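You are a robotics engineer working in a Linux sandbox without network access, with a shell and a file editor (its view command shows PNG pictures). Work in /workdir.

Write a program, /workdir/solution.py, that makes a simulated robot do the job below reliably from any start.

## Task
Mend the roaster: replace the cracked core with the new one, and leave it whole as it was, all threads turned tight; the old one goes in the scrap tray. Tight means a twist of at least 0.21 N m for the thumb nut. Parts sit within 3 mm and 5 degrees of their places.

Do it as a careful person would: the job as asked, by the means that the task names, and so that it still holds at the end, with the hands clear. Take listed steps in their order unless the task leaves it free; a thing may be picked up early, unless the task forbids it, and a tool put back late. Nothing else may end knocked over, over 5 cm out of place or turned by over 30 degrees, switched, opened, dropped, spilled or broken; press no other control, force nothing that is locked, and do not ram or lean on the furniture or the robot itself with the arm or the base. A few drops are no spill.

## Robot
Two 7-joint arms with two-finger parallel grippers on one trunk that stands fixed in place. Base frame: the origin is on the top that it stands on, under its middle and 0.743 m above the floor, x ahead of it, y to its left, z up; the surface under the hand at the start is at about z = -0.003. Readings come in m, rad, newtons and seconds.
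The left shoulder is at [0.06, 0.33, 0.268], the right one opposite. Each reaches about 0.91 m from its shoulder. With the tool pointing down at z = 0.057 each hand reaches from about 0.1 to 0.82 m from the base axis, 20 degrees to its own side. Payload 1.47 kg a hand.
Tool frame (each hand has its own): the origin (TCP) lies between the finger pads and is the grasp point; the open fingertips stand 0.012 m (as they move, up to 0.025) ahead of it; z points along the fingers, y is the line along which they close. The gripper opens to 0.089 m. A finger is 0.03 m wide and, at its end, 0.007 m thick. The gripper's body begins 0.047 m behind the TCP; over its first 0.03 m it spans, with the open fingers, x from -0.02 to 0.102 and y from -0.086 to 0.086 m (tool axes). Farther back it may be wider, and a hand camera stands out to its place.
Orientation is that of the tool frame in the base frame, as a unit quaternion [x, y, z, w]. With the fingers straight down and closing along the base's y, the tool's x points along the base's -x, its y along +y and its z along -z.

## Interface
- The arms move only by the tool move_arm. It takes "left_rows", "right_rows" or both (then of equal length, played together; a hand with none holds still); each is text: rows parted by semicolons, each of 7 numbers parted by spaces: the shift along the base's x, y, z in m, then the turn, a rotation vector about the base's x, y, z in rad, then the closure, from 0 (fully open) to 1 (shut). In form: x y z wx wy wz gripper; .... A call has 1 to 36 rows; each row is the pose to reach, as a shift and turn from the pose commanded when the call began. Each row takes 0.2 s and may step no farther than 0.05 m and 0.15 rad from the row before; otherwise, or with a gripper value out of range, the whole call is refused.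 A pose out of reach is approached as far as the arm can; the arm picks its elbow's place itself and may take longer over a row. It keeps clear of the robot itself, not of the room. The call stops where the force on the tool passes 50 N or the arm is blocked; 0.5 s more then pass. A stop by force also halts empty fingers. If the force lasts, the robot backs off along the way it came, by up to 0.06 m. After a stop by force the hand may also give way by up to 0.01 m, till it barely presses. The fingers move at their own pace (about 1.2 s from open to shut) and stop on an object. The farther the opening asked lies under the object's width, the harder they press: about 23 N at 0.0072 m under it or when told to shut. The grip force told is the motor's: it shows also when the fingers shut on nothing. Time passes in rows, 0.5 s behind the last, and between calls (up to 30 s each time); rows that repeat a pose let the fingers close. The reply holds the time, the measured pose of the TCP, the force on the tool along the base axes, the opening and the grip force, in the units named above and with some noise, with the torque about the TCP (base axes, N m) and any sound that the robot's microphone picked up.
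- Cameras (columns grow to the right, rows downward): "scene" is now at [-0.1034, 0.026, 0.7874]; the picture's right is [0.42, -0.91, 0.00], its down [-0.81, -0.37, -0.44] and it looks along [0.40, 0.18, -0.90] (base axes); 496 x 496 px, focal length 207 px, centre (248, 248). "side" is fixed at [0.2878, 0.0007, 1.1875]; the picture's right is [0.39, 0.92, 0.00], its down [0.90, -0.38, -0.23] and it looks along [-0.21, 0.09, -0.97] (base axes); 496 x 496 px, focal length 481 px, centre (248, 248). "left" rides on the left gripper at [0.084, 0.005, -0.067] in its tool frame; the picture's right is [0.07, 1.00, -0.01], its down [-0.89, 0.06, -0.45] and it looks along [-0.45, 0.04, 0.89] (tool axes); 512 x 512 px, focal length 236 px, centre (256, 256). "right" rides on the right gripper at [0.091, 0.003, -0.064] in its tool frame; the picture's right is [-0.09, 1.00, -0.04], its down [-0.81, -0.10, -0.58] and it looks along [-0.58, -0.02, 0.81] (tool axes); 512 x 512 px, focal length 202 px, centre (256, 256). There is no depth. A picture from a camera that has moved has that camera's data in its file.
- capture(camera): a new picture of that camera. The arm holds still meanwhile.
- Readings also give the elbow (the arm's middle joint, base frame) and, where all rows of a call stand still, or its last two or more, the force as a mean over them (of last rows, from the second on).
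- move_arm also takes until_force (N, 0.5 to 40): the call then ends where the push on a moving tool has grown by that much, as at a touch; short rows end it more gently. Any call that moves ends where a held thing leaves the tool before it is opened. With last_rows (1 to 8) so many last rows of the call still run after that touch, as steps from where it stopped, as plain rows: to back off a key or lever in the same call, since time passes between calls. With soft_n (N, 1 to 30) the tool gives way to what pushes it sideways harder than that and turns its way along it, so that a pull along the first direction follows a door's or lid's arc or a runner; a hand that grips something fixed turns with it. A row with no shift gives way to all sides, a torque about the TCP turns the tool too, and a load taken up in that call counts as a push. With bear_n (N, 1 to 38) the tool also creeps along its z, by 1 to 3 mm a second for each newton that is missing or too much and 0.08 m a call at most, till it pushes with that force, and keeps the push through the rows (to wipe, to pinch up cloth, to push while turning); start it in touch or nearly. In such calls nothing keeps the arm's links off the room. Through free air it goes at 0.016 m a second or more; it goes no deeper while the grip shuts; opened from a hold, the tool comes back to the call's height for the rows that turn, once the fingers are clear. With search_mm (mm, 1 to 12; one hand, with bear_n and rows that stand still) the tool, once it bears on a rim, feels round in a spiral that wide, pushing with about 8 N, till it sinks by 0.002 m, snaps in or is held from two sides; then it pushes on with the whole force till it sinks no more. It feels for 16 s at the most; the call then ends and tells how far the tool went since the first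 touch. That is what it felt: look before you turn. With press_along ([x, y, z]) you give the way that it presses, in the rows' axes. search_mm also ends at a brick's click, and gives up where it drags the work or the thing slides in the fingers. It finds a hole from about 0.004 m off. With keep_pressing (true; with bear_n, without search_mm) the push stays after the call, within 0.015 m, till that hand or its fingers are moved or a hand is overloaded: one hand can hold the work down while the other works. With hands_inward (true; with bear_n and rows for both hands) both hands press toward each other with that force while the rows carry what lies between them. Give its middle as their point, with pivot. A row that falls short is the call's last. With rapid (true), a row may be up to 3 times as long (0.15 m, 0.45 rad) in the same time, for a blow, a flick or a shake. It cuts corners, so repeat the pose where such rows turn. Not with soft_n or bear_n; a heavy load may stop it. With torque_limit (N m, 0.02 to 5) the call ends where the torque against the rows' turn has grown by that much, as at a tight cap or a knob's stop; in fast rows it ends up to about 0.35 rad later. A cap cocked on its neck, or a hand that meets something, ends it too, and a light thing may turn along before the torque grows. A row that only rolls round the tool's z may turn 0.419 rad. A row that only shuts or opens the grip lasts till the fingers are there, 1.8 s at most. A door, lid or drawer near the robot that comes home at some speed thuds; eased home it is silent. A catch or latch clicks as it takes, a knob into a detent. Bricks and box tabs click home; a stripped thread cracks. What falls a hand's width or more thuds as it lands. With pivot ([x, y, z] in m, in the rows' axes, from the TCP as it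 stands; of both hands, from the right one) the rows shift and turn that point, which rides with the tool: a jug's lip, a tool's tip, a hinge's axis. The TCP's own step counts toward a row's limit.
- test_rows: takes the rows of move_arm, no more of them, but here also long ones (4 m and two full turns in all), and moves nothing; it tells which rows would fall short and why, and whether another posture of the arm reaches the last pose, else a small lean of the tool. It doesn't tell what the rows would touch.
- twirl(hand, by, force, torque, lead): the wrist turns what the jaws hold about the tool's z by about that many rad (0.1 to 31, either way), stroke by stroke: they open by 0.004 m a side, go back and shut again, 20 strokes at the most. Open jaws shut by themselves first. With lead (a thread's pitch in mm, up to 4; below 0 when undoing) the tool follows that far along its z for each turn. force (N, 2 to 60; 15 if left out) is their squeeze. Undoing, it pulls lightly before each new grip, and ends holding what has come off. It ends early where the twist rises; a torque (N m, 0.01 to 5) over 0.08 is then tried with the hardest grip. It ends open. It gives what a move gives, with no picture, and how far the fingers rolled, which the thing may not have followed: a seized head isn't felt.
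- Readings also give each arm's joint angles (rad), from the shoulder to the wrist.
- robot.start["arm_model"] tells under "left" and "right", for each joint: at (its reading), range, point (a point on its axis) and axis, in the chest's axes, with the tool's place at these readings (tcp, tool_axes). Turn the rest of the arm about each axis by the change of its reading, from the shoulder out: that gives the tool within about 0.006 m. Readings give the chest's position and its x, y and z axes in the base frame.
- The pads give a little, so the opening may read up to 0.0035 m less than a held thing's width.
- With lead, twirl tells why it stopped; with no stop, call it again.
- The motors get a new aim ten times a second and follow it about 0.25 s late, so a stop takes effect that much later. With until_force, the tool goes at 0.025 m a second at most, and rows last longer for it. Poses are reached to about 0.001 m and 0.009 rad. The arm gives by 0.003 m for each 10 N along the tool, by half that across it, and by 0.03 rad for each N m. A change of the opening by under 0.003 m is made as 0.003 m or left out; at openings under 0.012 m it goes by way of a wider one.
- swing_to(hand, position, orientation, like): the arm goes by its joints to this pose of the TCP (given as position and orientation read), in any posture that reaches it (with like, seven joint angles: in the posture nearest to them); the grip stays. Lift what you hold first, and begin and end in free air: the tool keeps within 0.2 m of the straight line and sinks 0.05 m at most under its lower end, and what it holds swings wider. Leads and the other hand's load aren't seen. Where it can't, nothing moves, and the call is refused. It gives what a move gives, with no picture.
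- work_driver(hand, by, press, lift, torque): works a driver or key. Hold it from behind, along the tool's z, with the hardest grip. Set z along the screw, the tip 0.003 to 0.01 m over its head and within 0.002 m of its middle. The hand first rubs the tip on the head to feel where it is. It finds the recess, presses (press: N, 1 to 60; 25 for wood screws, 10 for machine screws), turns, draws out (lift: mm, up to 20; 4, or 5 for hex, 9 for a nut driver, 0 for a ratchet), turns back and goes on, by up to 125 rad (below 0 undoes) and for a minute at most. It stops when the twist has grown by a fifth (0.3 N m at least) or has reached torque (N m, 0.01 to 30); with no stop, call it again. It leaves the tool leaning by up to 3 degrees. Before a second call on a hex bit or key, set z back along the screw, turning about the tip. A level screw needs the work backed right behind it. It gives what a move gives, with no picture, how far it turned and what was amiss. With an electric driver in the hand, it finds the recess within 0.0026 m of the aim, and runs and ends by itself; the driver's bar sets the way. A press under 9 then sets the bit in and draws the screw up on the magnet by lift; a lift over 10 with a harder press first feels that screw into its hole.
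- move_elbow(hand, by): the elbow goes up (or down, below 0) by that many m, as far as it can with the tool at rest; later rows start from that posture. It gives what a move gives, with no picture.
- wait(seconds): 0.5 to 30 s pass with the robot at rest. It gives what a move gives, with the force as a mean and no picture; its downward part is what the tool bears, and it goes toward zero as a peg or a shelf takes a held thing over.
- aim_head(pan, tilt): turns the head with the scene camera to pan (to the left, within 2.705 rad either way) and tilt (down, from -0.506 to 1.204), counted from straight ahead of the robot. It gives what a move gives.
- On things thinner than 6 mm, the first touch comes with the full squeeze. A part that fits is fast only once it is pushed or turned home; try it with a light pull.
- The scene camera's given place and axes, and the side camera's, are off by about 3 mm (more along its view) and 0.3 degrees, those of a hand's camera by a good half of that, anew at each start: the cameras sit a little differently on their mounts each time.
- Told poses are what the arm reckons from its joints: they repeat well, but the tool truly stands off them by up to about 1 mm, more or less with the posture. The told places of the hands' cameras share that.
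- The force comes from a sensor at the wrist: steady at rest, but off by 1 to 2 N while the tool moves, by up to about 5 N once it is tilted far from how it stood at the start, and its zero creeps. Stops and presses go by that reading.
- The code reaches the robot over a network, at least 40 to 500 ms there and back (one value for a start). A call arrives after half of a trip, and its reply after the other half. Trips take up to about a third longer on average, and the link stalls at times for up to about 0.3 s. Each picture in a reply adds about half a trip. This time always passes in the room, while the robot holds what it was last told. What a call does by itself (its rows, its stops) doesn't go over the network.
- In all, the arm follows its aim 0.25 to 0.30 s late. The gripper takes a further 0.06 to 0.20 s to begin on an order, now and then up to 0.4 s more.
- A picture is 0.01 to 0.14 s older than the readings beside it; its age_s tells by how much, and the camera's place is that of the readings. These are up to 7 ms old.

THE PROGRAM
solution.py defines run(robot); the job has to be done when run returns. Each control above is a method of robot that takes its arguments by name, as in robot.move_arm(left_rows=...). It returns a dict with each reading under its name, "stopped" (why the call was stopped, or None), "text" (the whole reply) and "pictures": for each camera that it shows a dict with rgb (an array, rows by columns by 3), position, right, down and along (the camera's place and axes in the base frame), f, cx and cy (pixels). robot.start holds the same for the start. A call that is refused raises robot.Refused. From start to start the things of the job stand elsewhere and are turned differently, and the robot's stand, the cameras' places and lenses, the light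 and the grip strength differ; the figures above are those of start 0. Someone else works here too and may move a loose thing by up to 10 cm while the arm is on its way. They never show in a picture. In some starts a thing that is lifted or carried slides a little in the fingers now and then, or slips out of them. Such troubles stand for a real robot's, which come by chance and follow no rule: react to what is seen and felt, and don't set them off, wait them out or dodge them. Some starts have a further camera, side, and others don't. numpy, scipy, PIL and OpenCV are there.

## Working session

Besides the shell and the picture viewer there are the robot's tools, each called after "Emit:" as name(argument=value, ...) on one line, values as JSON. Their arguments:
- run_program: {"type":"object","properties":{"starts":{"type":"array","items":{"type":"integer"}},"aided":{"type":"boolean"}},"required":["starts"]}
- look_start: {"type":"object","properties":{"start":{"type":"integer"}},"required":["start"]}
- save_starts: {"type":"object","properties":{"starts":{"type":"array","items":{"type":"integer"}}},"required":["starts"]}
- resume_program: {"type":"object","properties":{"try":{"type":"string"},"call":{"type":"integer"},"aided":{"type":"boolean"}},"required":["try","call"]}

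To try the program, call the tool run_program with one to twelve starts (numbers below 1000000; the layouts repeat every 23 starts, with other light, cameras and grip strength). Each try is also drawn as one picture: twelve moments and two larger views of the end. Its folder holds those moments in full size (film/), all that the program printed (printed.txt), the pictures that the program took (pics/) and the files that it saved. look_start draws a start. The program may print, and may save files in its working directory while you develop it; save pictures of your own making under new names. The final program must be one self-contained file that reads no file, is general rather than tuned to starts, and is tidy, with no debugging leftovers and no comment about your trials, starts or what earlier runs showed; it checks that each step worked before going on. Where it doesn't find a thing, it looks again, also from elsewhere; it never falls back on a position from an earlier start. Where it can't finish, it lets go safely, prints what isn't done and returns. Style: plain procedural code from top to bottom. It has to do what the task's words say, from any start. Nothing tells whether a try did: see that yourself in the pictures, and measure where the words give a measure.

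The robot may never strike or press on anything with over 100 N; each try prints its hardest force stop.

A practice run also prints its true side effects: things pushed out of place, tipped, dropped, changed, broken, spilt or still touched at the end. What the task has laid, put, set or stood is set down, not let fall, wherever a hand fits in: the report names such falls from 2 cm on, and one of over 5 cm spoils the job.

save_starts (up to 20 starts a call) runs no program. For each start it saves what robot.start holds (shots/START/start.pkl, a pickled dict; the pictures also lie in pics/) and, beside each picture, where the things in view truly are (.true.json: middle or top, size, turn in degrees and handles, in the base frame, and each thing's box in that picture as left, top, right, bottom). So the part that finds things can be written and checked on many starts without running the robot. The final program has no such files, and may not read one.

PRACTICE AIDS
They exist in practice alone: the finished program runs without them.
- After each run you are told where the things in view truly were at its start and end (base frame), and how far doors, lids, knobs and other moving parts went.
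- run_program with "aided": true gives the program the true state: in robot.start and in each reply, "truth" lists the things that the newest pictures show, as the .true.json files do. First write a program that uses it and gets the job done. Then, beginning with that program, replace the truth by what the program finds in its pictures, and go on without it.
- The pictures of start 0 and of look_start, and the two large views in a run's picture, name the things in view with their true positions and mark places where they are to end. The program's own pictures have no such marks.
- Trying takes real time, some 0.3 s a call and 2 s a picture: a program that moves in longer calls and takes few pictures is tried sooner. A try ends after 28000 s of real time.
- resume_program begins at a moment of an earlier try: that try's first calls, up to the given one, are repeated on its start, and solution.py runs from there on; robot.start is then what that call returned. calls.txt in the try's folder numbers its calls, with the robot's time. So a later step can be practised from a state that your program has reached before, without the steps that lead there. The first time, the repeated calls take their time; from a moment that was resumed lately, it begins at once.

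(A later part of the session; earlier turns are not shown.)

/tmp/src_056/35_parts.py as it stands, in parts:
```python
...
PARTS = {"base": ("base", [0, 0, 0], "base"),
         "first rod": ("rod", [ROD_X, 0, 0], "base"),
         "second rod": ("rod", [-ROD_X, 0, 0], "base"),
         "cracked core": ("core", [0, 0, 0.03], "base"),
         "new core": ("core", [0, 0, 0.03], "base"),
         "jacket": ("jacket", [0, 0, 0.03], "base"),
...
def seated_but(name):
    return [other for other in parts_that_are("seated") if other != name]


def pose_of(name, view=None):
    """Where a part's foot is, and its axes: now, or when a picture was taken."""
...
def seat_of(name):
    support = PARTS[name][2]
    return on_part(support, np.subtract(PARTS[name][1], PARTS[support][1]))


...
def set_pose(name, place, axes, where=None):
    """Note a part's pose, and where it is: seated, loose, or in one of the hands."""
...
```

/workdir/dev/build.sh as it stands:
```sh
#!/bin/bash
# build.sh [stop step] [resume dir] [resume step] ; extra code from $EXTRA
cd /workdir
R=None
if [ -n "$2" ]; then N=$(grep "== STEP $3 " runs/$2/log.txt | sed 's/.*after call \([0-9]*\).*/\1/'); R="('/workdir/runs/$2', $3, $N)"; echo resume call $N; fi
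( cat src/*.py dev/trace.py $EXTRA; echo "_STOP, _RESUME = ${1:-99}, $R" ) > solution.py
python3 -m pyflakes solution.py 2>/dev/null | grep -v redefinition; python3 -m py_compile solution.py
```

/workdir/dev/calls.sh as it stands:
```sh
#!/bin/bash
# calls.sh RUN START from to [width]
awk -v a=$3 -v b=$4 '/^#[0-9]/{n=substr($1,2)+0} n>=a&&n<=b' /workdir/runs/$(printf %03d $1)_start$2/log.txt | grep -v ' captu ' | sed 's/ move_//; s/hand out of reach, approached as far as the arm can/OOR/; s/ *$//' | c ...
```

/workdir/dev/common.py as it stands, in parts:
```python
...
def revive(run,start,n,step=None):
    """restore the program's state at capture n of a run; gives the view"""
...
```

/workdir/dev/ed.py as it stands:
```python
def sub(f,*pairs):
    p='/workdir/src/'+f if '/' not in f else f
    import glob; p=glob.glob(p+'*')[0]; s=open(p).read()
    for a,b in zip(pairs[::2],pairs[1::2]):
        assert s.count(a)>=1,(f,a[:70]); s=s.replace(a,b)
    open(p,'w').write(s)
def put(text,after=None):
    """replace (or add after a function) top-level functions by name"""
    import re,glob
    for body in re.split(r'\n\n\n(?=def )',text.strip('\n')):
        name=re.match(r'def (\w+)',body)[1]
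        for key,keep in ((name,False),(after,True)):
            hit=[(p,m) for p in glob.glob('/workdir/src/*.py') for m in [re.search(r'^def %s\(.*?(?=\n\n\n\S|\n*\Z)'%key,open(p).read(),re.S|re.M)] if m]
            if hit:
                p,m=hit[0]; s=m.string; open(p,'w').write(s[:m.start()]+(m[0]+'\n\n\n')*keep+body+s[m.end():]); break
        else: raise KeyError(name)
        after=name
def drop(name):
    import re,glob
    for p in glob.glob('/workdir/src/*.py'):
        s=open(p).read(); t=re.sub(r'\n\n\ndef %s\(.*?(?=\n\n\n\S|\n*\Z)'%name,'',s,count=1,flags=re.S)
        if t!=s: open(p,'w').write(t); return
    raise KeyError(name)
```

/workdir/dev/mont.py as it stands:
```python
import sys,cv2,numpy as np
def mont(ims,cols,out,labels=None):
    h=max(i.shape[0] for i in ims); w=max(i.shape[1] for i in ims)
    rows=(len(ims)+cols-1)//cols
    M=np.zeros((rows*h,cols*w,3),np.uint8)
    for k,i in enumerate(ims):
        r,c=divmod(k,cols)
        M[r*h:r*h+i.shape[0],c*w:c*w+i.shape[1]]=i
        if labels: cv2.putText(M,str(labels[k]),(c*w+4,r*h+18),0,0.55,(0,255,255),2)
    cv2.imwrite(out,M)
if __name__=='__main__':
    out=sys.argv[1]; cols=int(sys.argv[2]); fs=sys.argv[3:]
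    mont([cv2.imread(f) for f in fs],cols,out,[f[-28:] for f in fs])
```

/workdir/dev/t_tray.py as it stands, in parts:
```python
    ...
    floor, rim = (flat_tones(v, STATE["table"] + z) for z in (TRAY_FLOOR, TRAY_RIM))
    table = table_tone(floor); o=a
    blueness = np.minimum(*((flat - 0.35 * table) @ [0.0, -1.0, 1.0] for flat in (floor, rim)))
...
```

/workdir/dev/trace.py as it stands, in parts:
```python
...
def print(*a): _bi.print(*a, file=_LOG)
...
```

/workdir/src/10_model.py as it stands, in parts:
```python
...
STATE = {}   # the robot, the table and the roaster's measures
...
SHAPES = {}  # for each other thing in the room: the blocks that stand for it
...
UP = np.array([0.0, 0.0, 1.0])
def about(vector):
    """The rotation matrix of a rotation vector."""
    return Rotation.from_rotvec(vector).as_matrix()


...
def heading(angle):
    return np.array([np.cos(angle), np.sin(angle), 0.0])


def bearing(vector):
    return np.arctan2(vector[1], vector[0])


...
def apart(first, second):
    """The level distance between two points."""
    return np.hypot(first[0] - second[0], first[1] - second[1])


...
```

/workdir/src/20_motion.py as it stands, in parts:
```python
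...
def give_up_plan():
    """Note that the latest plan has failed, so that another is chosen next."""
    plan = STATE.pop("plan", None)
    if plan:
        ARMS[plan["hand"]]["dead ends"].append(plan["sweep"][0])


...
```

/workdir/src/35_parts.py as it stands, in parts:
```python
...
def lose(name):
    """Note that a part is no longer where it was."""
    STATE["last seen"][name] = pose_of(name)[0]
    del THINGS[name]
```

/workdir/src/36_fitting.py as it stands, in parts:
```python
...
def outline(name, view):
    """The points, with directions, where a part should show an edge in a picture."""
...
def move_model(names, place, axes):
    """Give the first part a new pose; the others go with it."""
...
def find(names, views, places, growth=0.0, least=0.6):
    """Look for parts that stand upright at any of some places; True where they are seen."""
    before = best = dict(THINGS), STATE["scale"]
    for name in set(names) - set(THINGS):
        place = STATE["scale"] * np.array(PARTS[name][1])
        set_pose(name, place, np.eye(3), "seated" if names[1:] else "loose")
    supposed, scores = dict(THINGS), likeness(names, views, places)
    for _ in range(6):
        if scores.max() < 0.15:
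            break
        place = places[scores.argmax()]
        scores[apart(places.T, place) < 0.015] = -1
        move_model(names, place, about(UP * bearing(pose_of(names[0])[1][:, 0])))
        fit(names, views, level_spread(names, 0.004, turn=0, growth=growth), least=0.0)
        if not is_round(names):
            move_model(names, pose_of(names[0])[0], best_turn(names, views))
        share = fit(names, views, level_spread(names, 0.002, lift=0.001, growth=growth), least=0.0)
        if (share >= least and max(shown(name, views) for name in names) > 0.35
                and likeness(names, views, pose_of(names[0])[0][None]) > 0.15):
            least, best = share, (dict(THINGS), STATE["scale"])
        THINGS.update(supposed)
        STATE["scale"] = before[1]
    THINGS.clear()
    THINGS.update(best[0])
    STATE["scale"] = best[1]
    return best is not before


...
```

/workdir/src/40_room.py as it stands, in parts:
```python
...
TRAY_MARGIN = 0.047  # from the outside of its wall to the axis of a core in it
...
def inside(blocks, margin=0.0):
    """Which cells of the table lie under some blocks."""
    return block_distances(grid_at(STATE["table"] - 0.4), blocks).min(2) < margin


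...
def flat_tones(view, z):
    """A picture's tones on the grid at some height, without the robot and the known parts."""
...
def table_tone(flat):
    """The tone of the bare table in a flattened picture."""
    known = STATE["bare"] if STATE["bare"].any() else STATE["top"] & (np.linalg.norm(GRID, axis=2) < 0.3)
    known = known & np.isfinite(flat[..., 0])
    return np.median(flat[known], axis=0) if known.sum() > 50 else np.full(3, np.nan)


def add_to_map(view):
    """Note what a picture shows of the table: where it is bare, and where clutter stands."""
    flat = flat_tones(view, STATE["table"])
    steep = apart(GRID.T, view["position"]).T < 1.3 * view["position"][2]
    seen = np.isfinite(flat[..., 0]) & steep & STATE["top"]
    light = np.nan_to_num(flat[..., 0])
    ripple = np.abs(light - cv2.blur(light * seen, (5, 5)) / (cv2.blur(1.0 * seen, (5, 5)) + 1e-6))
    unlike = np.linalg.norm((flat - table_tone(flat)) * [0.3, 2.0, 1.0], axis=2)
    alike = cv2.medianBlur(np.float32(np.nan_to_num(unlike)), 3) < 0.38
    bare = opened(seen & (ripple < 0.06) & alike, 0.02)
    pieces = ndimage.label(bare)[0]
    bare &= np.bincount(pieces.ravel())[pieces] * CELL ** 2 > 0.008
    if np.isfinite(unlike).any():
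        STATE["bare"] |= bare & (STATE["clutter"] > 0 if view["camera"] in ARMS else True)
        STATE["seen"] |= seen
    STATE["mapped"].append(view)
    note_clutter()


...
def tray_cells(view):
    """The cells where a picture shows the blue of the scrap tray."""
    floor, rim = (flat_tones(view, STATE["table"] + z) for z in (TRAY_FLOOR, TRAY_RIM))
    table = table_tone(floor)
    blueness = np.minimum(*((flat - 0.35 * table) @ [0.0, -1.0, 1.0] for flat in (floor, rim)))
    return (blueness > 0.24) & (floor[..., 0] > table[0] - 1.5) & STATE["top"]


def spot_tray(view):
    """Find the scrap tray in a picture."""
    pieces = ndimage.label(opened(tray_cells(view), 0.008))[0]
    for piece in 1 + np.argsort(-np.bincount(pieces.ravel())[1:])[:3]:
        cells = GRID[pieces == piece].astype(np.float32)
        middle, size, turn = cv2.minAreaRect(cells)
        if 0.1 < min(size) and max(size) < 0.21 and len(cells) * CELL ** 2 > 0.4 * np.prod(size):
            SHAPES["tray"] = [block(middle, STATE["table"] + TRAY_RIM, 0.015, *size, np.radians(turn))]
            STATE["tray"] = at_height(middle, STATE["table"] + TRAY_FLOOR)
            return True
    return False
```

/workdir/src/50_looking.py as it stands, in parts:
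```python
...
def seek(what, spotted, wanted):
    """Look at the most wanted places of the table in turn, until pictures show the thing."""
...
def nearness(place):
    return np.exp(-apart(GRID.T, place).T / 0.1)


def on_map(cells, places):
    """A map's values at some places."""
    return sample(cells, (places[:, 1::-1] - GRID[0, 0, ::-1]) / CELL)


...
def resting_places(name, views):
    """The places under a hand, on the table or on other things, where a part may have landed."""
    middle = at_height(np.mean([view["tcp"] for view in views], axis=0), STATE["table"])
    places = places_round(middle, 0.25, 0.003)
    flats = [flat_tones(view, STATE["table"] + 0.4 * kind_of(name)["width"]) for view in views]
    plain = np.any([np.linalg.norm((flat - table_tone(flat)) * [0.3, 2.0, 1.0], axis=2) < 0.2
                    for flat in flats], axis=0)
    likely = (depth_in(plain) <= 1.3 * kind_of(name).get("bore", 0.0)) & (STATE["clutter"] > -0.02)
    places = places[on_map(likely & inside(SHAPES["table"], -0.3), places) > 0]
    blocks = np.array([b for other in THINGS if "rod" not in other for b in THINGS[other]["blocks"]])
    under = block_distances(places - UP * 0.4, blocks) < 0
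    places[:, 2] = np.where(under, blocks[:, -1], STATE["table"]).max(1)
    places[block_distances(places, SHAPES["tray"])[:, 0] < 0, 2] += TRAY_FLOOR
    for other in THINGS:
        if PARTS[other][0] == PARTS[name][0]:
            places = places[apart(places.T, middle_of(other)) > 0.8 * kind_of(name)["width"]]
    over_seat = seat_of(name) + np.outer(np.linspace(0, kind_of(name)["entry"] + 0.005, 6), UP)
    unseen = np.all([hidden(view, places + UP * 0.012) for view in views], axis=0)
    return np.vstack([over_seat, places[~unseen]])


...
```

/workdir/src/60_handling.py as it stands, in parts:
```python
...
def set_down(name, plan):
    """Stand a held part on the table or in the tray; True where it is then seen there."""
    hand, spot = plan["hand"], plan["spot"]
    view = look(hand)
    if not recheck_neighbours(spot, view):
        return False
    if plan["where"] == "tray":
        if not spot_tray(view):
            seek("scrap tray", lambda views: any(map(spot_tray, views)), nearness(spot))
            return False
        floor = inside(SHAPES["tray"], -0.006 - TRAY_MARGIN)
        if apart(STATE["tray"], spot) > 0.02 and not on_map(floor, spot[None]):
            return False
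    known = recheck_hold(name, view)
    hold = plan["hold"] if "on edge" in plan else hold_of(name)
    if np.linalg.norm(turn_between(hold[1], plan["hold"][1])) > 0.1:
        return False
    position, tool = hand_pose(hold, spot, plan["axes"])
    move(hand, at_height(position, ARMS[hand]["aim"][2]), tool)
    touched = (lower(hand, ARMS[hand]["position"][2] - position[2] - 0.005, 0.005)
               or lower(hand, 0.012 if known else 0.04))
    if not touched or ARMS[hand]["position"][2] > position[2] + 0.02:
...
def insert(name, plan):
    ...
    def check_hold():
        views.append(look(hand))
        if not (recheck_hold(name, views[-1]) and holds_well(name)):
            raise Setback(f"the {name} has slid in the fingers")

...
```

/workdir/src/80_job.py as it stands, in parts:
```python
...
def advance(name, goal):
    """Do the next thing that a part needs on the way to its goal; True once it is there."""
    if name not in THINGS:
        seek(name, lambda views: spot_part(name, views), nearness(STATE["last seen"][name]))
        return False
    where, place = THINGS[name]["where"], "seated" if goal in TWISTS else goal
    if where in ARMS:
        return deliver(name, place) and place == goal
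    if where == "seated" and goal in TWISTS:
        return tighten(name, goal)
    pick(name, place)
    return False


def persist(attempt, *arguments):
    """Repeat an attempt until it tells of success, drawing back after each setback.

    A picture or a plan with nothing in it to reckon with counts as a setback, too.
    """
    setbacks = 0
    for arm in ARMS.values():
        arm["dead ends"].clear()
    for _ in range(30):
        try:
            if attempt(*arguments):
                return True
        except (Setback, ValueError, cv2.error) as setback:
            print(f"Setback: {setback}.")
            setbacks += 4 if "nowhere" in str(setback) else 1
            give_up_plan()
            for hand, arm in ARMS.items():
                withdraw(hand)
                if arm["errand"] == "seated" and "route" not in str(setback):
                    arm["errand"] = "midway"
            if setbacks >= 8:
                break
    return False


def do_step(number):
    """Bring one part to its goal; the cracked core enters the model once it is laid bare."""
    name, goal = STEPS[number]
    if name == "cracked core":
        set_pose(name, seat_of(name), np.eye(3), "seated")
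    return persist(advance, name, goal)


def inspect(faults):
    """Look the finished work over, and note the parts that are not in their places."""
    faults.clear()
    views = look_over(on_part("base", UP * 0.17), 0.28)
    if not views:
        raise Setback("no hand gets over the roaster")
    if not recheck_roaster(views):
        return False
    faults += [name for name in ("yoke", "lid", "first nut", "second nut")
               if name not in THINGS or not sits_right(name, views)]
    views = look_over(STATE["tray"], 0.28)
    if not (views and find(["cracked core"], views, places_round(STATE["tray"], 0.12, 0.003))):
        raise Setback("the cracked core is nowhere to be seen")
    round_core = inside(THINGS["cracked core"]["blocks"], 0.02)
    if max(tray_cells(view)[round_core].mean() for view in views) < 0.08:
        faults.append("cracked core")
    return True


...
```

View /workdir/pics/m.png

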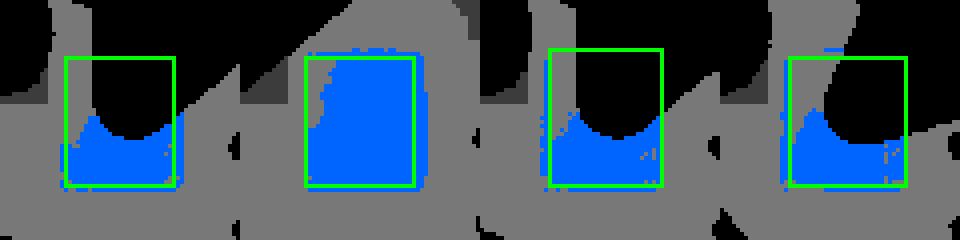

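```bash
cd /workdir && cat > /tmp/e.py <<'EOF'
exec(open('/workdir/dev/ed.py').read())
put('''def unlike_table(flat):
    """How far each cell of a flattened picture differs from the bare table."""
    return np.linalg.norm((flat - table_tone(flat)) * [0.3, 2.0, 1.0], axis=2)''',after='table_tone')
sub('40','unlike = np.linalg.norm((flat - table_tone(flat)) * [0.3, 2.0, 1.0], axis=2)','unlike = unlike_table(flat)')
sub('50','''    plain = np.any([np.linalg.norm((flat - table_tone(flat)) * [0.3, 2.0, 1.0], axis=2) < 0.2
                    for flat in flats], axis=0)''','''    plain = np.any([unlike_table(flat) < 0.2 for flat in flats], axis=0)''')
put('''def tray_has_stayed(view):
    """Whether what shows of the tray past a load keeps to its known outline."""
    blue, bare = tray_cells(view), unlike_table(flat_tones(view, STATE["table"])) < 0.2
    within = inside(SHAPES["tray"])
    astray = blue & inside(SHAPES["tray"], 0.05) & ~within | bare & inside(SHAPES["tray"], -0.03)
    return astray.sum() < 0.1 * blue[within].sum()''',after='spot_tray')
put('''def recheck_tray():
    """Look for the tray from above; True where it has stayed put."""
    before = STATE["tray"]
    seek("scrap tray", lambda views: any(map(spot_tray, views)), nearness(before))
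    return apart(before, STATE["tray"]) < 0.015''',after='recheck_roaster')
sub('60','''    if plan["where"] == "tray":
        if not spot_tray(view):
            seek("scrap tray", lambda views: any(map(spot_tray, views)), nearness(spot))
            return False
        floor = inside(SHAPES["tray"], -0.006 - TRAY_MARGIN)
        if apart(STATE["tray"], spot) > 0.02 and not on_map(floor, spot[None]):
            return False
''','''    if plan["where"] == "tray" and not (STATE.pop("tray confirmed", False) or tray_has_stayed(view)):
        STATE["tray confirmed"] = recheck_tray()
        return False
''')
sub('80','''        set_pose(name, seat_of(name), np.eye(3), "seated")
''','''        set_pose(name, seat_of(name), np.eye(3), "seated")
        persist(recheck_tray)
''','''    for _ in range(30):
        try:
            if attempt(*arguments):
                return True
''','''    for count in range(30):
        try:
            if attempt(*arguments):
                return True
            if count >= 7:
                give_up_plan()
''','nearness(STATE["last seen"][name])','nearness(STATE["last seen"][name][0])')
sub('35','STATE["last seen"][name] = pose_of(name)[0]','STATE["last seen"][name] = pose_of(name)')
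sub('36','''        place = STATE["scale"] * np.array(PARTS[name][1])
        set_pose(name, place, np.eye(3), "seated" if names[1:] else "loose")
''','''        place, axes = STATE["last seen"].get(name, (STATE["scale"] * np.array(PARTS[name][1]), np.eye(3)))
        set_pose(name, place, about(UP * bearing(axes[:, 0])), "seated" if names[1:] else "loose")
''')
EOF
python3 /tmp/e.py; python3 dev/lint.py; grep -n "last seen" src/*.py dev/trace.py dev/x_*.py | cut -c1-120; cat > /tmp/t.py <<'EOF'
exec(open('/workdir/dev/common.py').read())
import re
for d in sorted(glob.glob('/workdir/runs/04[0-8]_*')+glob.glob('/workdir/runs/05[78]_*')):
    r,s=map(int,re.findall(r'(\d+)_start(\d+)',d)[0]); L=open(d+'/log.txt').read()
    m=re.search(r'plan \w+ tray.*?\n#(\d+) \S+ captu',L,re.S)
    if not m or '== STEP 0' not in L: continue
    v=revive(r,s,int(m[1])); b=list(SHAPES['tray'][0]); o=[int(tray_has_stayed(v))]
    for dist in (0.03,0.05):
        k=0
        for a in range(8):
            SHAPES['tray'][0][:2]=b[:2]+dist*heading(a*np.pi/4)[:2]; k+=tray_has_stayed(v)
        o.append(int(k))
    print(s,o,end='; ')
EOF
python3 /tmp/t.py
```

```text
unused top ['run']
no doc ['close_on', 'let_go']
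['back', 'bare', 'clutter', 'dice', 'last seen', 'mapped', 'plan', 'robot', 'scale', 'seen', 'table', 'threads', 'tight', 'top', 'tray', 'tray confirmed']
src/35_parts.py:199:    STATE["last seen"][name] = pose_of(name)
src/36_fitting.py:205:        place, axes = STATE["last seen"].get(name, (STATE["scale"] * np.array(PARTS[name][1]), np.
src/80_job.py:20:                  "clutter": np.ones(GRID.shape[:2], np.float32), "last seen": {}, "threads": {},
src/80_job.py:36:        seek(name, lambda views: spot_part(name, views), nearness(STATE["last seen"][name][0]))
40 [1, 2, 0]; 24 [1, 0, 0]; 26 [1, 2, 0]; 38 [1, 2, 0]; 39 [1, 4, 0]; 41 [0, 0, 0]; 42 [1, 1, 0]; 43 [1, 3, 0]; 45 [1, 1, 0]; 47 [0, 0, 0]; 51 [0, 0, 0]; 52 [1, 2, 0]; 54 [1, 0, 0]; 56 [1, 3, 0]; 57 [1, 3, 0]; 58 [1, 0, 0]; 59 [0, 0, 0]; 60 [1, 2, 0]; 63 [1, 1, 0]; 65 [0, 0, 0]; 67 [1, 3, 0]; 56 [1, 1, 0]; 70 [1, 0, 0]; 75 [1, 2, 0]; 77 [1, 0, 0]; 80 [1, 1, 0]; 81 [1, 0, 0]; 83 [1, 0, 0]; 88 [0, 1, 0]; 74 [1, 1, 0]; 82 [0, 0, 0]; 101 [1, 3, 0]; 102 [1, 2, 0]; 103 [1, 1, 0]; 104 [1, 0, 0]; 105 [0, 1, 0]; 106 [1, 3, 0]; 107 [1, 2, 0]; 108 [1, 1, 0]; 109 [1, 2, 0]; 110 [0, 0, 0]; 111 [1, 2, 0]; 112 [1, 3, 0]; 113 [1, 3, 0]; 
```

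```bash
cd /workdir && grep -E "== STEP" runs/058_start109/log.txt | cut -c1-60 | tr '\n' ';'; echo; grep -E "plan .* seated" runs/058_start109/log.txt | cut -c1-70 | tail -14; dev/calls.sh 58 109 1160 1182 130 | head -50
```

```text
== STEP 0 first nut aside after call 17 t 21.1 scale 0.9574 ;== STEP 1 second nut aside after call 80 t 136.1 scale 0.957;== STEP 2 lid aside after call 539 t 637.8 scale 0.9574 tabl;== STEP 3 yoke aside after call 561 t 668.2 scale 0.9574 tab;== STEP 4 jacket aside after call 581 t 697.5 scale 0.9574 t;== STEP 5 cracked core tray after call 603 t 736.1 scale 0.9;== STEP 6 new core seated after call 625 t 771.9 scale 0.957;== STEP 7 jacket seated after call 655 t 824.0 scale 0.9574 ;== STEP 8 yoke seated after call 680 t 863.6 scale 0.9574 ta;== STEP 9 first nut seated after call 704 t 897.0 scale 0.95;== STEP 10 second nut seated after call 775 t 1004.9 scale 0;== STEP 11 second nut snug after call 2068 t 2378.3 scale 0.;== STEP 12 first nut tight after call 2201 t 2512.9 scale 0.;== STEP 13 second nut tight after call 2240 t 2554.0 scale 0;== STEP 14 first nut tight after call 2275 t 2596.1 scale 0.;== STEP 15 lid seated after call 2299 t 2624.7 scale 0.9574 ;
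  plan right seated room 0.025 lean 0.25 stroke 0.0 [0.112,-0.159,0.02
  plan right seated room 0.006 lean 0.00 stroke -0.0 [0.113,-0.159,0.0
  plan right seated room 0.021 lean 0.00 stroke -0.0 [0.112,-0.159,0.0
  plan right seated room 0.025 lean 0.01 stroke -0.0 [0.113,-0.159,0.1
  plan left seated room 0.025 lean 0.00 stroke -5.2 [0.13,-0.092,0.157
  plan left seated room 0.018 lean 0.48 stroke -0.5 [0.096,-0.228,0.15
  plan left seated room 0.016 lean 0.48 stroke 0.5 [0.088,-0.23,0.157]
  plan left seated room 0.016 lean 0.48 stroke -0.5 [0.081,-0.23,0.157
  plan left seated room 0.014 lean 0.48 stroke -0.5 [0.079,-0.233,0.15
  plan left seated room 0.025 lean 0.00 stroke -5.2 [0.128,-0.103,0.15
  plan left seated room 0.008 lean 0.48 stroke -0.5 [0.079,-0.234,0.15
  plan left seated room 0.013 lean 0.48 stroke -0.5 [0.079,-0.234,0.15
  plan right seated room 0.025 lean 0.00 stroke -5.2 [0.128,-0.103,0.1
  plan right seated room 0.025 lean 0.00 stroke -0.0 [0.103,-0.167,0.1
#1160 1429.5 l [0.0888,-0.2177,0.1869] y0.88 F[-1.2,-0.1,-0.3] Mz0.07 g0.034/0
#1162 1431.1 l [0.0821,-0.2153,0.1872] y1.40 F[-0.6,0.9,-0.6] Mz0.02 g0.034/0
   fit second nut seated 0.84 d[-0.2,-0.,-0.3]
#1164 1432.6 l [0.0826,-0.2153,0.1868] y1.40 F[0.4,0.6,-0.6] Mz0.06 g0.0243/28
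#1165 1434.0 l [0.0881,-0.2179,0.1868] y0.88 F[0.5,-2.,-0.1] Mz0.08 g0.0243/28 torqu=0.2
#1166 1435.2 l [0.0881,-0.2178,0.1868] y0.88 F[-0.6,-0.,-0.4] Mz0.05 g0.034/0
#1168 1436.9 l [0.0819,-0.2153,0.1861] y1.41 F[-0.8,0.5,-0.5] Mz0.04 g0.034/0
   fit second nut seated 0.84 d[-0.4,0.,0.1]
#1170 1438.6 l [0.0821,-0.2154,0.1864] y1.40 F[-0.4,0.5,-0.5] Mz0.04 g0.0243/28
#1171 1439.8 l [0.0821,-0.2153,0.1863] y1.40 F[-0.5,0.6,-0.6] Mz0.03 g0.038/0
#1172 1441.0 l [0.0828,-0.2145,0.2363] y1.40 F[-0.8,0.5,-0.9] Mz0.04 g0.038/0
   fit base+ seated 0.62 d[6.1,-3.5,0.4]
   fit base+ seated 0.69 d[0.,0.,0.]
   fit second nut seated 0.85 d[-0.4,-0.6,-0.]
   sits second nut False [-7.7,2.6,-0.2]
Setback: the second nut does not sit right.
  plan left seated room 0.016 lean 0.48 stroke 0.5 [0.088,-0.23,0.157]
#1174 1444.6 swing l [0.0952,-0.2209,0.2379] y0.92 F[-0.5,0.2,-0.3] Mz0.02 g0.038/0 q[0.68,0.08,0.74,2.07,0.45,0.72,2.03] dq0.08
   fit base+ seated 0.69 d[0.5,0.,0.6]
   fit base+ seated 0.69 d[0.,0.,0.]
   fit second nut seated 0.84 d[-0.1,0.1,0.]
#1176 1446.6 l [0.0871,-0.2182,0.2142] y0.92 F[-1.,0.4,-0.2] Mz0.06 g0.038/0
   fit base+ seated 0.68 d[0.1,-0.1,0.5]
   fit base+ seated 0.68 d[0.,0.,0.]
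   fit second nut seated 0.83 d[0.1,-0.1,0.]
#1178 1448.0 l [0.0871,-0.2182,0.2142] y0.92 F[-0.9,0.4,-0.2] Mz0.05 g0.038/0
#1179 1450.0 l [0.0875,-0.2184,0.188] y0.92 F[-1.1,0.4,-0.2] Mz0.06 g0.038/0 until=3.0
#1180 1451.4 l [0.0873,-0.2183,0.1881] y0.92 F[-1.5,0.8,0.1] Mz0.02 g0.0249/28
#1181 1452.8 l [0.0816,-0.2162,0.1883] y1.44 F[-3.5,1.3,-0.6] Mz0.0 g0.0249/28
#1182 1454.0 l [0.0822,-0.2162,0.1886] y1.44 F[-1.1,0.7,-0.9] Mz0.02 g0.034/0
```

```bash
cd /workdir && cat > /tmp/e.py <<'EOF'
exec(open('/workdir/dev/ed.py').read())
put('''def follow_nut(name):
    """A nut seen close by its rod can only be on it; turn the roaster's model to agree."""
    (middle, axes), place, seat = pose_of("base"), pose_of(name)[0], seat_of(name)
    if 0.002 < apart(place, seat) < 0.011:
        turn = about(UP * (bearing(place - middle) - bearing(seat - middle)))
        move_model(seated_but(name), middle, turn @ axes)''',after='holds_well')
sub('60','''        return False
    miss = pose_of(name)[0] - seat_of(name)
''','''        return False
    if "nut" in name:
        follow_nut(name)
    miss = pose_of(name)[0] - seat_of(name)
''')
EOF
python3 /tmp/e.py; python3 dev/lint.py | head -3; dev/build.sh; grep -B12 -A25 "yoke has slid" runs/058_start113/log.txt | cut -c1-140 | grep -v captu | head -40
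```

```text
unused top ['run']
no doc ['close_on', 'let_go']
['back', 'bare', 'clutter', 'dice', 'last seen', 'mapped', 'plan', 'robot', 'scale', 'seen', 'table', 'threads', 'tight', 'top', 'tray', 'tray confirmed']
#752 1133.9 move_ l [-0.1746,0.116,0.0245] y1.57 F[0.4,-0.4,-0.4] Mz0.0 g0.0243/28   
#753 1135.3 move_ l [-0.1755,0.1164,0.0302] y1.57 F[0.2,-0.1,-1.2] Mz-0.01 g0.0243/28  until=9.0  
#754 1137.1 move_ l [-0.1743,0.1166,0.1144] y1.57 F[0.1,-0.4,-1.1] Mz-0.01 g0.0243/27    
  plan left seated room 0.025 lean 0.00 stroke -0.0 [0.096,-0.158,0.151]
#755 1139.5 swing r [-0.1026,-0.2963,0.266] y2.97 F[0.5,0.8,-0.3] Mz-0.01 g0.0888/0 q[2.68,-1.19,0.15,2.72,0.13,1.61,-0.23] dq0.06   
#756 1141.9 swing l [-0.0585,0.1636,0.4444] y1.87 F[0.2,0.1,-1.3] Mz-0.02 g0.0243/28 q[2.48,-0.81,-0.13,2.05,-0.09,1.9,-2.06] dq0.06    
#757 1144.0 swing l [0.2275,0.1027,0.4575] y-2.72 F[-0.1,-0.4,-1.3] Mz-0.02 g0.0243/28 q[2.1,-0.77,-0.56,1.84,-0.42,1.96,-1.22] dq0.08    
#758 1146.0 swing l [0.4751,0.3063,0.4174] y-1.00 F[0.5,-0.3,-0.8] Mz-0.01 g0.0243/27 q[1.77,-0.75,-1.04,1.62,-0.66,1.88,-0.36] dq0.05    
#759 1147.7 swing l [0.288,0.0395,0.3932] y-1.43 F[0.2,-0.1,-1.] Mz-0.02 g0.0243/28 q[1.86,-0.5,-0.69,1.9,-0.31,1.63,-0.21] dq0.07    
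#760 1150.2 swing l [0.1029,-0.1008,0.2283] y-1.68 F[-0.1,-0.3,-1.1] Mz-0.02 g0.0243/28 q[1.71,-0.12,-0.23,2.17,-0.03,1.09,-0.18] dq0.05    
   fit yoke left 0.81 d[0.4,0.7,-7.2] 
Setback: the yoke has slid in the fingers.
#762 1153.8 move_ l [0.1026,-0.1002,0.2583] y-1.68 F[0.3,-0.2,-0.8] Mz-0.02 g0.0243/29  until=9.0  
#763 1156.0 move_ l [0.1022,-0.1001,0.2871] y-1.68 F[0.3,-0.2,-1.3] Mz-0.02 g0.0243/28  until=9.0  
  plan left midway room 0.025 lean 0.10 stroke -0.0 [-0.185,0.175,-0.002]
#764 1158.8 swing l [0.2647,0.2419,0.4046] y-1.59 F[-0.1,-0.1,-1.1] Mz-0.02 g0.0243/28 q[1.54,-1.03,-0.46,2.14,-0.43,1.95,-0.47] dq0.07    
#765 1161.9 swing l [-0.0992,0.2895,0.4042] y1.35 F[0.1,-0.3,-1.3] Mz-0.02 g0.0243/27 q[2.47,-1.01,0.16,2.24,0.14,1.9,-2.33] dq0.01    
#766 1164.2 swing l [-0.1417,0.1317,0.1155] y2.35 F[0.3,-0.2,-0.8] Mz-0.02 g0.0243/28 q[2.36,-0.48,-0.06,2.84,0.1,0.78,-1.7] dq0.04    
   fit yoke left 0.89 d[-0.1,0.7,-0.2] 
#768 1165.7 move_ l [-0.1417,0.1318,0.1155] y2.36 F[0.2,-0.1,-0.9] Mz-0.02 g0.0243/28    
#769 1170.2 move_ l [-0.1418,0.1312,0.0303] y2.36 F[0.2,-0.2,-0.7] Mz-0.02 g0.0243/28  until=3.0  
#770 1172.1 move_ l [-0.1419,0.1307,0.0255] y2.36 F[0.2,-0.3,-0.1] Mz-0.01 g0.0243/28  until=3.0 TOUCH 
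#771 1173.5 move_ l [-0.1418,0.1312,0.0255] y2.36 F[0.5,0.,0.4] Mz-0.02 g0.0243/28  until=3.0 TOUCH 
#772 1175.1 move_ l [-0.1419,0.131,0.0254] y2.36 F[0.3,-0.1,-0.2] Mz-0.01 g0.044/0   
#773 1176.8 move_ l [-0.1416,0.1319,0.0907] y2.36 F[0.1,-0.4,-0.1] Mz-0.01 g0.044/0   
   fit yoke loose 0.96 d[-0.2,-0.6,0.2] 
  plan left loose room 0.025 lean 0.00 stroke 0.0 [-0.185,0.174,-0.002]
#775 1179.2 swing l [-0.1439,0.1325,0.1145] y2.36 F[0.,-0.4,0.] Mz-0.02 g0.044/0 q[2.31,-0.47,0.07,2.84,0.04,0.77,-1.58] dq0.01   
   fit yoke loose 0.95 d[-0.1,0.2,0.] 
#777 1180.9 move_ l [-0.1437,0.1332,0.0474] y2.36 F[0.5,-0.3,-0.4] Mz-0.02 g0.044/0   
   fit yoke loose 0.93 d[0.1,-0.2,-0.1] 
#779 1182.5 move_ l [-0.1436,0.1333,0.0474] y2.36 F[0.2,-0.3,-0.2] Mz-0.01 g0.044/0   
#780 1184.6 move_ l [-0.1436,0.133,0.0241] y2.36 F[0.2,-0.3,-0.3] Mz-0.01 g0.044/0 until=3.0  
```

Emit:
run_program(starts=[108,114,115,116,117,118,119,120,121,122,123,124])

```text
start 108: the program ran to its end; ended at 937 s after 627 calls; force stops 0; side effects: none; picture: runs/059_start108/film.png
truly, at the start (base frame, m): roaster base middle [0.245, 0.204, 0.09], turned -135.0 degrees; new core middle [0.275, 0.465, 0.059], turned -72.0 degrees; roaster jacket middle [0.249, 0.2, 0.111], turned -135.0 degrees; clamp yoke middle [0.249, 0.2, 0.169], turned -135.0 degrees; roaster lid middle [0.249, 0.2, 0.207], turned -135.0 degrees; thumb nut middle [0.304, 0.255, 0.183], turned -135.0 degrees; thumb nut middle [0.195, 0.145, 0.183], turned -135.0 degrees; scrap tray top [0.173, -0.162, -0.002], turned -90.0 degrees
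truly, at the end (base frame, m): roaster base middle [0.245, 0.204, 0.09], turned -135.0 degrees; new core middle [0.25, 0.2, 0.09], turned -66.0 degrees; roaster jacket middle [0.25, 0.2, 0.111], turned -180.0 degrees; clamp yoke middle [0.25, 0.201, 0.169], turned -134.0 degrees; roaster lid middle [0.251, 0.2, 0.207], turned 45.0 degrees; thumb nut middle [0.304, 0.255, 0.183], turned 17.0 degrees; thumb nut middle [0.195, 0.145, 0.183], turned -130.0 degrees; cracked core middle [0.176, -0.162, 0.063], turned -174.0 degrees; scrap tray top [0.173, -0.162, -0.002], turned -90.0 degrees; scrap tray middle [0.173, -0.162, 0.01], turned -90.0 degrees

start 114: the program ran to its end; ended at 1430 s after 812 calls; force stops 0; side effects: none; picture: runs/059_start114/film.png
truly, at the start (base frame, m): roaster base middle [0.219, -0.112, 0.087], turned -46.0 degrees; new core middle [0.146, 0.097, 0.059], turned -77.0 degrees; roaster jacket middle [0.223, -0.108, 0.106], turned -46.0 degrees; clamp yoke middle [0.223, -0.108, 0.159], turned -46.0 degrees; roaster lid middle [0.223, -0.108, 0.195], turned -46.0 degrees; thumb nut middle [0.174, -0.057, 0.172], turned -46.0 degrees; thumb nut middle [0.272, -0.159, 0.172], turned -46.0 degrees; scrap tray top [0.266, -0.541, 0.003], turned -74.0 degrees; leaflet middle [0.512, -0.207, 0.124], turned -91.0 degrees; scrap tray middle [0.266, -0.541, 0.015], turned -74.0 degrees
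truly, at the end (base frame, m): roaster base middle [0.218, -0.111, 0.087], turned -47.0 degrees; new core middle [0.222, -0.107, 0.087], turned -82.0 degrees; roaster jacket middle [0.222, -0.107, 0.106], turned -70.0 degrees; clamp yoke middle [0.222, -0.108, 0.159], turned -47.0 degrees; roaster lid middle [0.223, -0.106, 0.195], turned 22.0 degrees; thumb nut middle [0.174, -0.055, 0.172], turned 79.0 degrees; thumb nut middle [0.27, -0.159, 0.172], turned 73.0 degrees; cracked core middle [0.266, -0.54, 0.063], turned -150.0 degrees; scrap tray top [0.266, -0.541, 0.003], turned -74.0 degrees; scrap tray middle [0.266, -0.541, 0.015], turned -74.0 degrees

start 115: the program ran to its end; ended at 1151 s after 710 calls; force stops 0; side effects: none; picture: runs/059_start115/film.png
truly, at the start (base frame, m): roaster base middle [0.147, 0.15, 0.088], turned -96.0 degrees; new core middle [0.096, 0.563, 0.059], turned -75.0 degrees; roaster jacket middle [0.153, 0.15, 0.108], turned -96.0 degrees; clamp yoke middle [0.153, 0.15, 0.162], turned -96.0 degrees; roaster lid middle [0.153, 0.15, 0.199], turned -96.0 degrees; thumb nut middle [0.16, 0.222, 0.176], turned -96.0 degrees; thumb nut middle [0.145, 0.077, 0.176], turned -96.0 degrees; scrap tray top [0.058, -0.176, 0.001], turned -108.0 degrees; wire basket middle [0.533, 0.542, 0.053], turned -100.0 degrees
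truly, at the end (base frame, m): roaster base middle [0.147, 0.148, 0.088], turned -98.0 degrees; new core middle [0.153, 0.148, 0.088], turned 133.0 degrees; roaster jacket middle [0.153, 0.147, 0.108], turned 166.0 degrees; clamp yoke middle [0.153, 0.146, 0.162], turned -98.0 degrees; roaster lid middle [0.152, 0.147, 0.199], turned 106.0 degrees; thumb nut middle [0.164, 0.219, 0.176], turned -46.0 degrees; thumb nut middle [0.143, 0.075, 0.175], turned -93.0 degrees; cracked core middle [0.062, -0.167, 0.063], turned 5.0 degrees; scrap tray top [0.058, -0.176, 0.001], turned -108.0 degrees; scrap tray middle [0.058, -0.176, 0.012], turned -108.0 degrees

start 116: the program ran to its end; ended at 2521 s after 1523 calls; force stops 0; side effects: none; picture: runs/059_start116/film.png
truly, at the start (base frame, m): roaster base middle [0.039, 0.17, 0.079], turned 88.0 degrees; new core middle [0.091, -0.233, 0.051], turned 100.0 degrees; roaster jacket middle [0.034, 0.17, 0.097], turned 88.0 degrees; clamp yoke middle [0.034, 0.17, 0.149], turned 88.0 degrees; roaster lid middle [0.034, 0.17, 0.184], turned 88.0 degrees; thumb nut middle [0.032, 0.101, 0.162], turned 88.0 degrees; thumb nut middle [0.036, 0.239, 0.162], turned 88.0 degrees; scrap tray top [0.032, 0.492, -0.003], turned 96.0 degrees
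truly, at the end (base frame, m): roaster base middle [0.042, 0.173, 0.079], turned 86.0 degrees; new core middle [0.035, 0.173, 0.079], turned -46.0 degrees; roaster jacket middle [0.036, 0.174, 0.097], turned -72.0 degrees; clamp yoke middle [0.036, 0.174, 0.149], turned 85.0 degrees; roaster lid middle [0.035, 0.174, 0.184], turned 82.0 degrees; thumb nut middle [0.031, 0.104, 0.162], turned 35.0 degrees; thumb nut middle [0.041, 0.242, 0.162], turned 68.0 degrees; cracked core middle [0.032, 0.491, 0.055], turned -141.0 degrees; scrap tray top [0.032, 0.492, -0.003], turned 96.0 degrees; scrap tray middle [0.032, 0.492, 0.008], turned 96.0 degrees

start 117: the program ran to its end; ended at 1024 s after 620 calls; force stops 0; side effects: none; picture: runs/059_start117/film.png
truly, at the start (base frame, m): roaster base middle [0.173, -0.145, 0.084], turned -78.0 degrees; new core middle [-0.012, 0.139, 0.056], turned -69.0 degrees; roaster jacket middle [0.179, -0.144, 0.103], turned -78.0 degrees; clamp yoke middle [0.179, -0.144, 0.155], turned -78.0 degrees; roaster lid middle [0.179, -0.144, 0.19], turned -78.0 degrees; thumb nut middle [0.164, -0.075, 0.168], turned -78.0 degrees; thumb nut middle [0.194, -0.212, 0.168], turned -78.0 degrees; scrap tray top [0.215, -0.467, 0.001], turned -89.0 degrees; leaflet middle [0.413, -0.057, 0.119], turned -71.0 degrees; scrap tray middle [0.215, -0.467, 0.013], turned -89.0 degrees
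truly, at the end (base frame, m): roaster base middle [0.173, -0.145, 0.084], turned -78.0 degrees; new core middle [0.18, -0.144, 0.084], turned -35.0 degrees; roaster jacket middle [0.179, -0.143, 0.103], turned -79.0 degrees; clamp yoke middle [0.179, -0.143, 0.155], turned -78.0 degrees; roaster lid middle [0.179, -0.142, 0.19], turned -100.0 degrees; thumb nut middle [0.164, -0.076, 0.168], turned -29.0 degrees; thumb nut middle [0.194, -0.213, 0.168], turned 58.0 degrees; cracked core middle [0.215, -0.468, 0.06], turned -166.0 degrees; scrap tray top [0.215, -0.467, 0.001], turned -89.0 degrees; scrap tray middle [0.215, -0.467, 0.013], turned -89.0 degrees

start 118: the program ran to its end; ended at 904 s after 634 calls; force stops 0; side effects: none; picture: runs/059_start118/film.png
truly, at the start (base frame, m): roaster base middle [0.187, -0.129, 0.091], turned -65.0 degrees; new core middle [0.052, 0.123, 0.061], turned -75.0 degrees; roaster jacket middle [0.193, -0.127, 0.111], turned -65.0 degrees; clamp yoke middle [0.193, -0.127, 0.167], turned -65.0 degrees; roaster lid middle [0.193, -0.127, 0.205], turned -65.0 degrees; thumb nut middle [0.16, -0.059, 0.181], turned -65.0 degrees; thumb nut middle [0.225, -0.194, 0.181], turned -65.0 degrees; scrap tray top [0.157, -0.508, 0.001], turned -80.0 degrees; leaflet middle [0.451, -0.252, 0.122], turned -97.0 degrees
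truly, at the end (base frame, m): roaster base middle [0.187, -0.129, 0.091], turned -65.0 degrees; new core middle [0.193, -0.126, 0.091], turned -121.0 degrees; roaster jacket middle [0.193, -0.126, 0.111], turned -87.0 degrees; clamp yoke middle [0.193, -0.126, 0.167], turned -65.0 degrees; roaster lid middle [0.194, -0.125, 0.205], turned -64.0 degrees; thumb nut middle [0.161, -0.059, 0.181], turned 36.0 degrees; thumb nut middle [0.225, -0.194, 0.181], turned 3.0 degrees; cracked core middle [0.157, -0.495, 0.064], turned -151.0 degrees; scrap tray top [0.157, -0.508, 0.001], turned -80.0 degrees; scrap tray middle [0.157, -0.508, 0.011], turned -80.0 degrees; leaflet middle [0.451, -0.252, 0.122], turned -97.0 degrees; wire basket middle [0.492, 0.238, 0.061], turned -105.0 degrees

start 119: the program ran to its end; ended at 589 s after 371 calls; force stops 0; side effects: none; picture: runs/059_start119/film.png
truly, at the start (base frame, m): roaster base middle [0.176, -0.102, 0.086], turned -81.0 degrees; new core middle [0.105, 0.211, 0.056], turned -91.0 degrees; roaster jacket middle [0.182, -0.101, 0.106], turned -81.0 degrees; clamp yoke middle [0.182, -0.101, 0.162], turned -81.0 degrees; roaster lid middle [0.182, -0.101, 0.199], turned -81.0 degrees; thumb nut middle [0.17, -0.027, 0.176], turned -81.0 degrees; thumb nut middle [0.193, -0.174, 0.176], turned -81.0 degrees; scrap tray top [0.153, -0.509, -0.002], turned -103.0 degrees; leaflet middle [0.463, -0.097, 0.129], turned -92.0 degrees; scrap tray middle [0.153, -0.509, 0.009], turned -103.0 degrees
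truly, at the end (base frame, m): roaster base middle [0.176, -0.102, 0.086], turned -81.0 degrees; new core middle [0.182, -0.101, 0.087], turned 72.0 degrees; roaster jacket middle [0.182, -0.1, 0.106], turned 66.0 degrees; clamp yoke middle [0.182, -0.1, 0.162], turned -81.0 degrees; roaster lid middle [0.305, 0.01, 0.012], turned 32.0 degrees; thumb nut middle [0.35, 0.21, 0.001], turned 138.0 degrees; thumb nut middle [0.021, -0.144, 0.001], turned 60.0 degrees; cracked core middle [0.154, -0.508, 0.061], turned -77.0 degrees; leaflet middle [0.463, -0.097, 0.129], turned -92.0 degrees

start 120: the program ran to its end; ended at 1076 s after 737 calls; force stops 0; side effects: none; picture: runs/059_start120/film.png
truly, at the start (base frame, m): roaster base middle [0.113, -0.139, 0.081], turned -86.0 degrees; new core middle [0.167, 0.149, 0.054], turned -41.0 degrees; roaster jacket middle [0.118, -0.139, 0.1], turned -86.0 degrees; clamp yoke middle [0.118, -0.139, 0.153], turned -86.0 degrees; roaster lid middle [0.118, -0.139, 0.187], turned -86.0 degrees; thumb nut middle [0.113, -0.069, 0.165], turned -86.0 degrees; thumb nut middle [0.123, -0.208, 0.165], turned -86.0 degrees; scrap tray top [0.252, -0.493, -0.001], turned -80.0 degrees; leaflet middle [0.515, -0.052, 0.129], turned -79.0 degrees
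truly, at the end (base frame, m): roaster base middle [0.109, -0.135, 0.081], turned -92.0 degrees; new core middle [0.114, -0.134, 0.082], turned 161.0 degrees; roaster jacket middle [0.114, -0.134, 0.1], turned -24.0 degrees; clamp yoke middle [0.114, -0.134, 0.152], turned -92.0 degrees; roaster lid middle [0.114, -0.133, 0.187], turned -132.0 degrees; thumb nut middle [0.116, -0.065, 0.165], turned -142.0 degrees; thumb nut middle [0.112, -0.204, 0.165], turned -37.0 degrees; cracked core middle [0.252, -0.494, 0.058], turned 114.0 degrees; scrap tray top [0.252, -0.493, -0.001], turned -80.0 degrees; leaflet middle [0.515, -0.052, 0.129], turned -79.0 degrees; scrap tray middle [0.252, -0.493, 0.01], turned -80.0 degrees

start 121: the program ran to its end; ended at 900 s after 649 calls; force stops 0; side effects: none; picture: runs/059_start121/film.png
truly, at the start (base frame, m): roaster base middle [0.189, 0.13, 0.079], turned -83.0 degrees; new core middle [0.179, 0.522, 0.051], turned -91.0 degrees; roaster jacket middle [0.195, 0.131, 0.098], turned -83.0 degrees; clamp yoke middle [0.195, 0.131, 0.151], turned -83.0 degrees; roaster lid middle [0.195, 0.131, 0.186], turned -83.0 degrees; thumb nut middle [0.186, 0.201, 0.163], turned -83.0 degrees; thumb nut middle [0.204, 0.061, 0.163], turned -83.0 degrees; scrap tray top [0.178, -0.165, -0.005], turned -98.0 degrees; leaflet middle [0.51, 0.136, 0.125], turned -102.0 degrees; wire basket middle [0.545, 0.638, 0.047], turned -89.0 degrees
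truly, at the end (base frame, m): roaster base middle [0.19, 0.133, 0.079], turned -79.0 degrees; new core middle [0.195, 0.135, 0.079], turned -125.0 degrees; roaster jacket middle [0.196, 0.135, 0.098], turned -146.0 degrees; clamp yoke middle [0.195, 0.135, 0.151], turned -79.0 degrees; roaster lid middle [0.196, 0.135, 0.186], turned -12.0 degrees; thumb nut middle [0.182, 0.204, 0.163], turned -121.0 degrees; thumb nut middle [0.208, 0.065, 0.163], turned -137.0 degrees; cracked core middle [0.176, -0.165, 0.055], turned -89.0 degrees; scrap tray top [0.178, -0.165, -0.005], turned -98.0 degrees; scrap tray middle [0.178, -0.165, 0.006], turned -98.0 degrees; leaflet middle [0.51, 0.136, 0.125], turned -102.0 degrees

start 122: the program ran to its end; ended at 871 s after 611 calls; force stops 0; side effects: none; picture: runs/059_start122/film.png
truly, at the start (base frame, m): roaster base middle [0.19, -0.113, 0.092], turned -72.0 degrees; new core middle [0.054, 0.166, 0.06], turned -109.0 degrees; roaster jacket middle [0.196, -0.111, 0.114], turned -72.0 degrees; clamp yoke middle [0.196, -0.111, 0.173], turned -72.0 degrees; roaster lid middle [0.196, -0.111, 0.213], turned -72.0 degrees; thumb nut middle [0.172, -0.035, 0.188], turned -72.0 degrees; thumb nut middle [0.22, -0.187, 0.188], turned -72.0 degrees; scrap tray top [0.184, -0.518, -0.003], turned -71.0 degrees; leaflet middle [0.482, -0.132, 0.125], turned -91.0 degrees
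truly, at the end (base frame, m): roaster base middle [0.19, -0.113, 0.092], turned -73.0 degrees; new core middle [0.195, -0.111, 0.093], turned -166.0 degrees; roaster jacket middle [0.196, -0.11, 0.114], turned 40.0 degrees; clamp yoke middle [0.196, -0.112, 0.173], turned -73.0 degrees; roaster lid middle [0.195, -0.111, 0.213], turned -95.0 degrees; thumb nut middle [0.172, -0.035, 0.188], turned -167.0 degrees; thumb nut middle [0.22, -0.187, 0.188], turned 139.0 degrees; cracked core middle [0.185, -0.518, 0.065], turned -136.0 degrees; scrap tray top [0.184, -0.518, -0.003], turned -71.0 degrees; scrap tray middle [0.184, -0.518, 0.009], turned -71.0 degrees; leaflet middle [0.482, -0.132, 0.125], turned -91.0 degrees

start 123: the program ran to its end; ended at 1001 s after 516 calls; force stops 0; side effects: none; picture: runs/059_start123/film.png
truly, at the start (base frame, m): roaster base middle [0.173, 0.16, 0.082], turned -99.0 degrees; new core middle [0.273, 0.468, 0.054], turned -72.0 degrees; roaster jacket middle [0.179, 0.159, 0.101], turned -99.0 degrees; clamp yoke middle [0.179, 0.159, 0.155], turned -99.0 degrees; roaster lid middle [0.179, 0.159, 0.191], turned -99.0 degrees; thumb nut middle [0.19, 0.23, 0.168], turned -99.0 degrees; thumb nut middle [0.168, 0.089, 0.168], turned -99.0 degrees; scrap tray top [0.134, -0.18, -0.003], turned -117.0 degrees; leaflet middle [0.39, 0.016, 0.126], turned -100.0 degrees; wire basket middle [0.611, 0.508, 0.057], turned -86.0 degrees
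truly, at the end (base frame, m): roaster base middle [0.173, 0.16, 0.082], turned -99.0 degrees; new core middle [0.179, 0.159, 0.083], turned 156.0 degrees; roaster jacket middle [0.465, 0.44, 0.051], turned -39.0 degrees; clamp yoke middle [0.31, -0.335, -0.001], turned -45.0 degrees; roaster lid middle [0.402, 0.551, 0.011], turned 57.0 degrees; thumb nut middle [0.195, -0.035, 0.001], turned 144.0 degrees; thumb nut middle [0.2, 0.556, 0.001], turned 100.0 degrees; cracked core middle [0.136, -0.179, 0.058], turned -21.0 degrees; scrap tray top [0.134, -0.18, -0.003], turned -117.0 degrees; wire basket middle [0.622, 0.509, 0.057], turned -85.0 degrees; leaflet middle [0.39, 0.016, 0.126], turned -100.0 degrees

start 124: the program ran to its end; ended at 1308 s after 784 calls; force stops 0; side effects: none; picture: runs/059_start124/film.png
truly, at the start (base frame, m): roaster base middle [0.15, -0.15, 0.087], turned -73.0 degrees; new core middle [0.042, 0.188, 0.058], turned -93.0 degrees; roaster jacket middle [0.156, -0.148, 0.107], turned -73.0 degrees; clamp yoke middle [0.156, -0.148, 0.162], turned -73.0 degrees; roaster lid middle [0.156, -0.148, 0.198], turned -73.0 degrees; thumb nut middle [0.134, -0.078, 0.175], turned -73.0 degrees; thumb nut middle [0.178, -0.218, 0.175], turned -73.0 degrees; scrap tray top [0.235, -0.477, 0.0], turned -96.0 degrees; leaflet middle [0.443, -0.205, 0.13], turned -89.0 degrees
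truly, at the end (base frame, m): roaster base middle [0.149, -0.149, 0.087], turned -73.0 degrees; new core middle [0.154, -0.147, 0.087], turned 120.0 degrees; roaster jacket middle [0.155, -0.147, 0.107], turned -28.0 degrees; clamp yoke middle [0.154, -0.147, 0.162], turned -73.0 degrees; roaster lid middle [0.156, -0.146, 0.198], turned -99.0 degrees; thumb nut middle [0.134, -0.077, 0.175], turned 38.0 degrees; thumb nut middle [0.176, -0.217, 0.175], turned 2.0 degrees; cracked core middle [0.235, -0.476, 0.062], turned -76.0 degrees; scrap tray top [0.235, -0.477, 0.0], turned -96.0 degrees; scrap tray middle [0.235, -0.477, 0.012], turned -96.0 degrees; leaflet middle [0.443, -0.205, 0.13], turned -89.0 degrees
```

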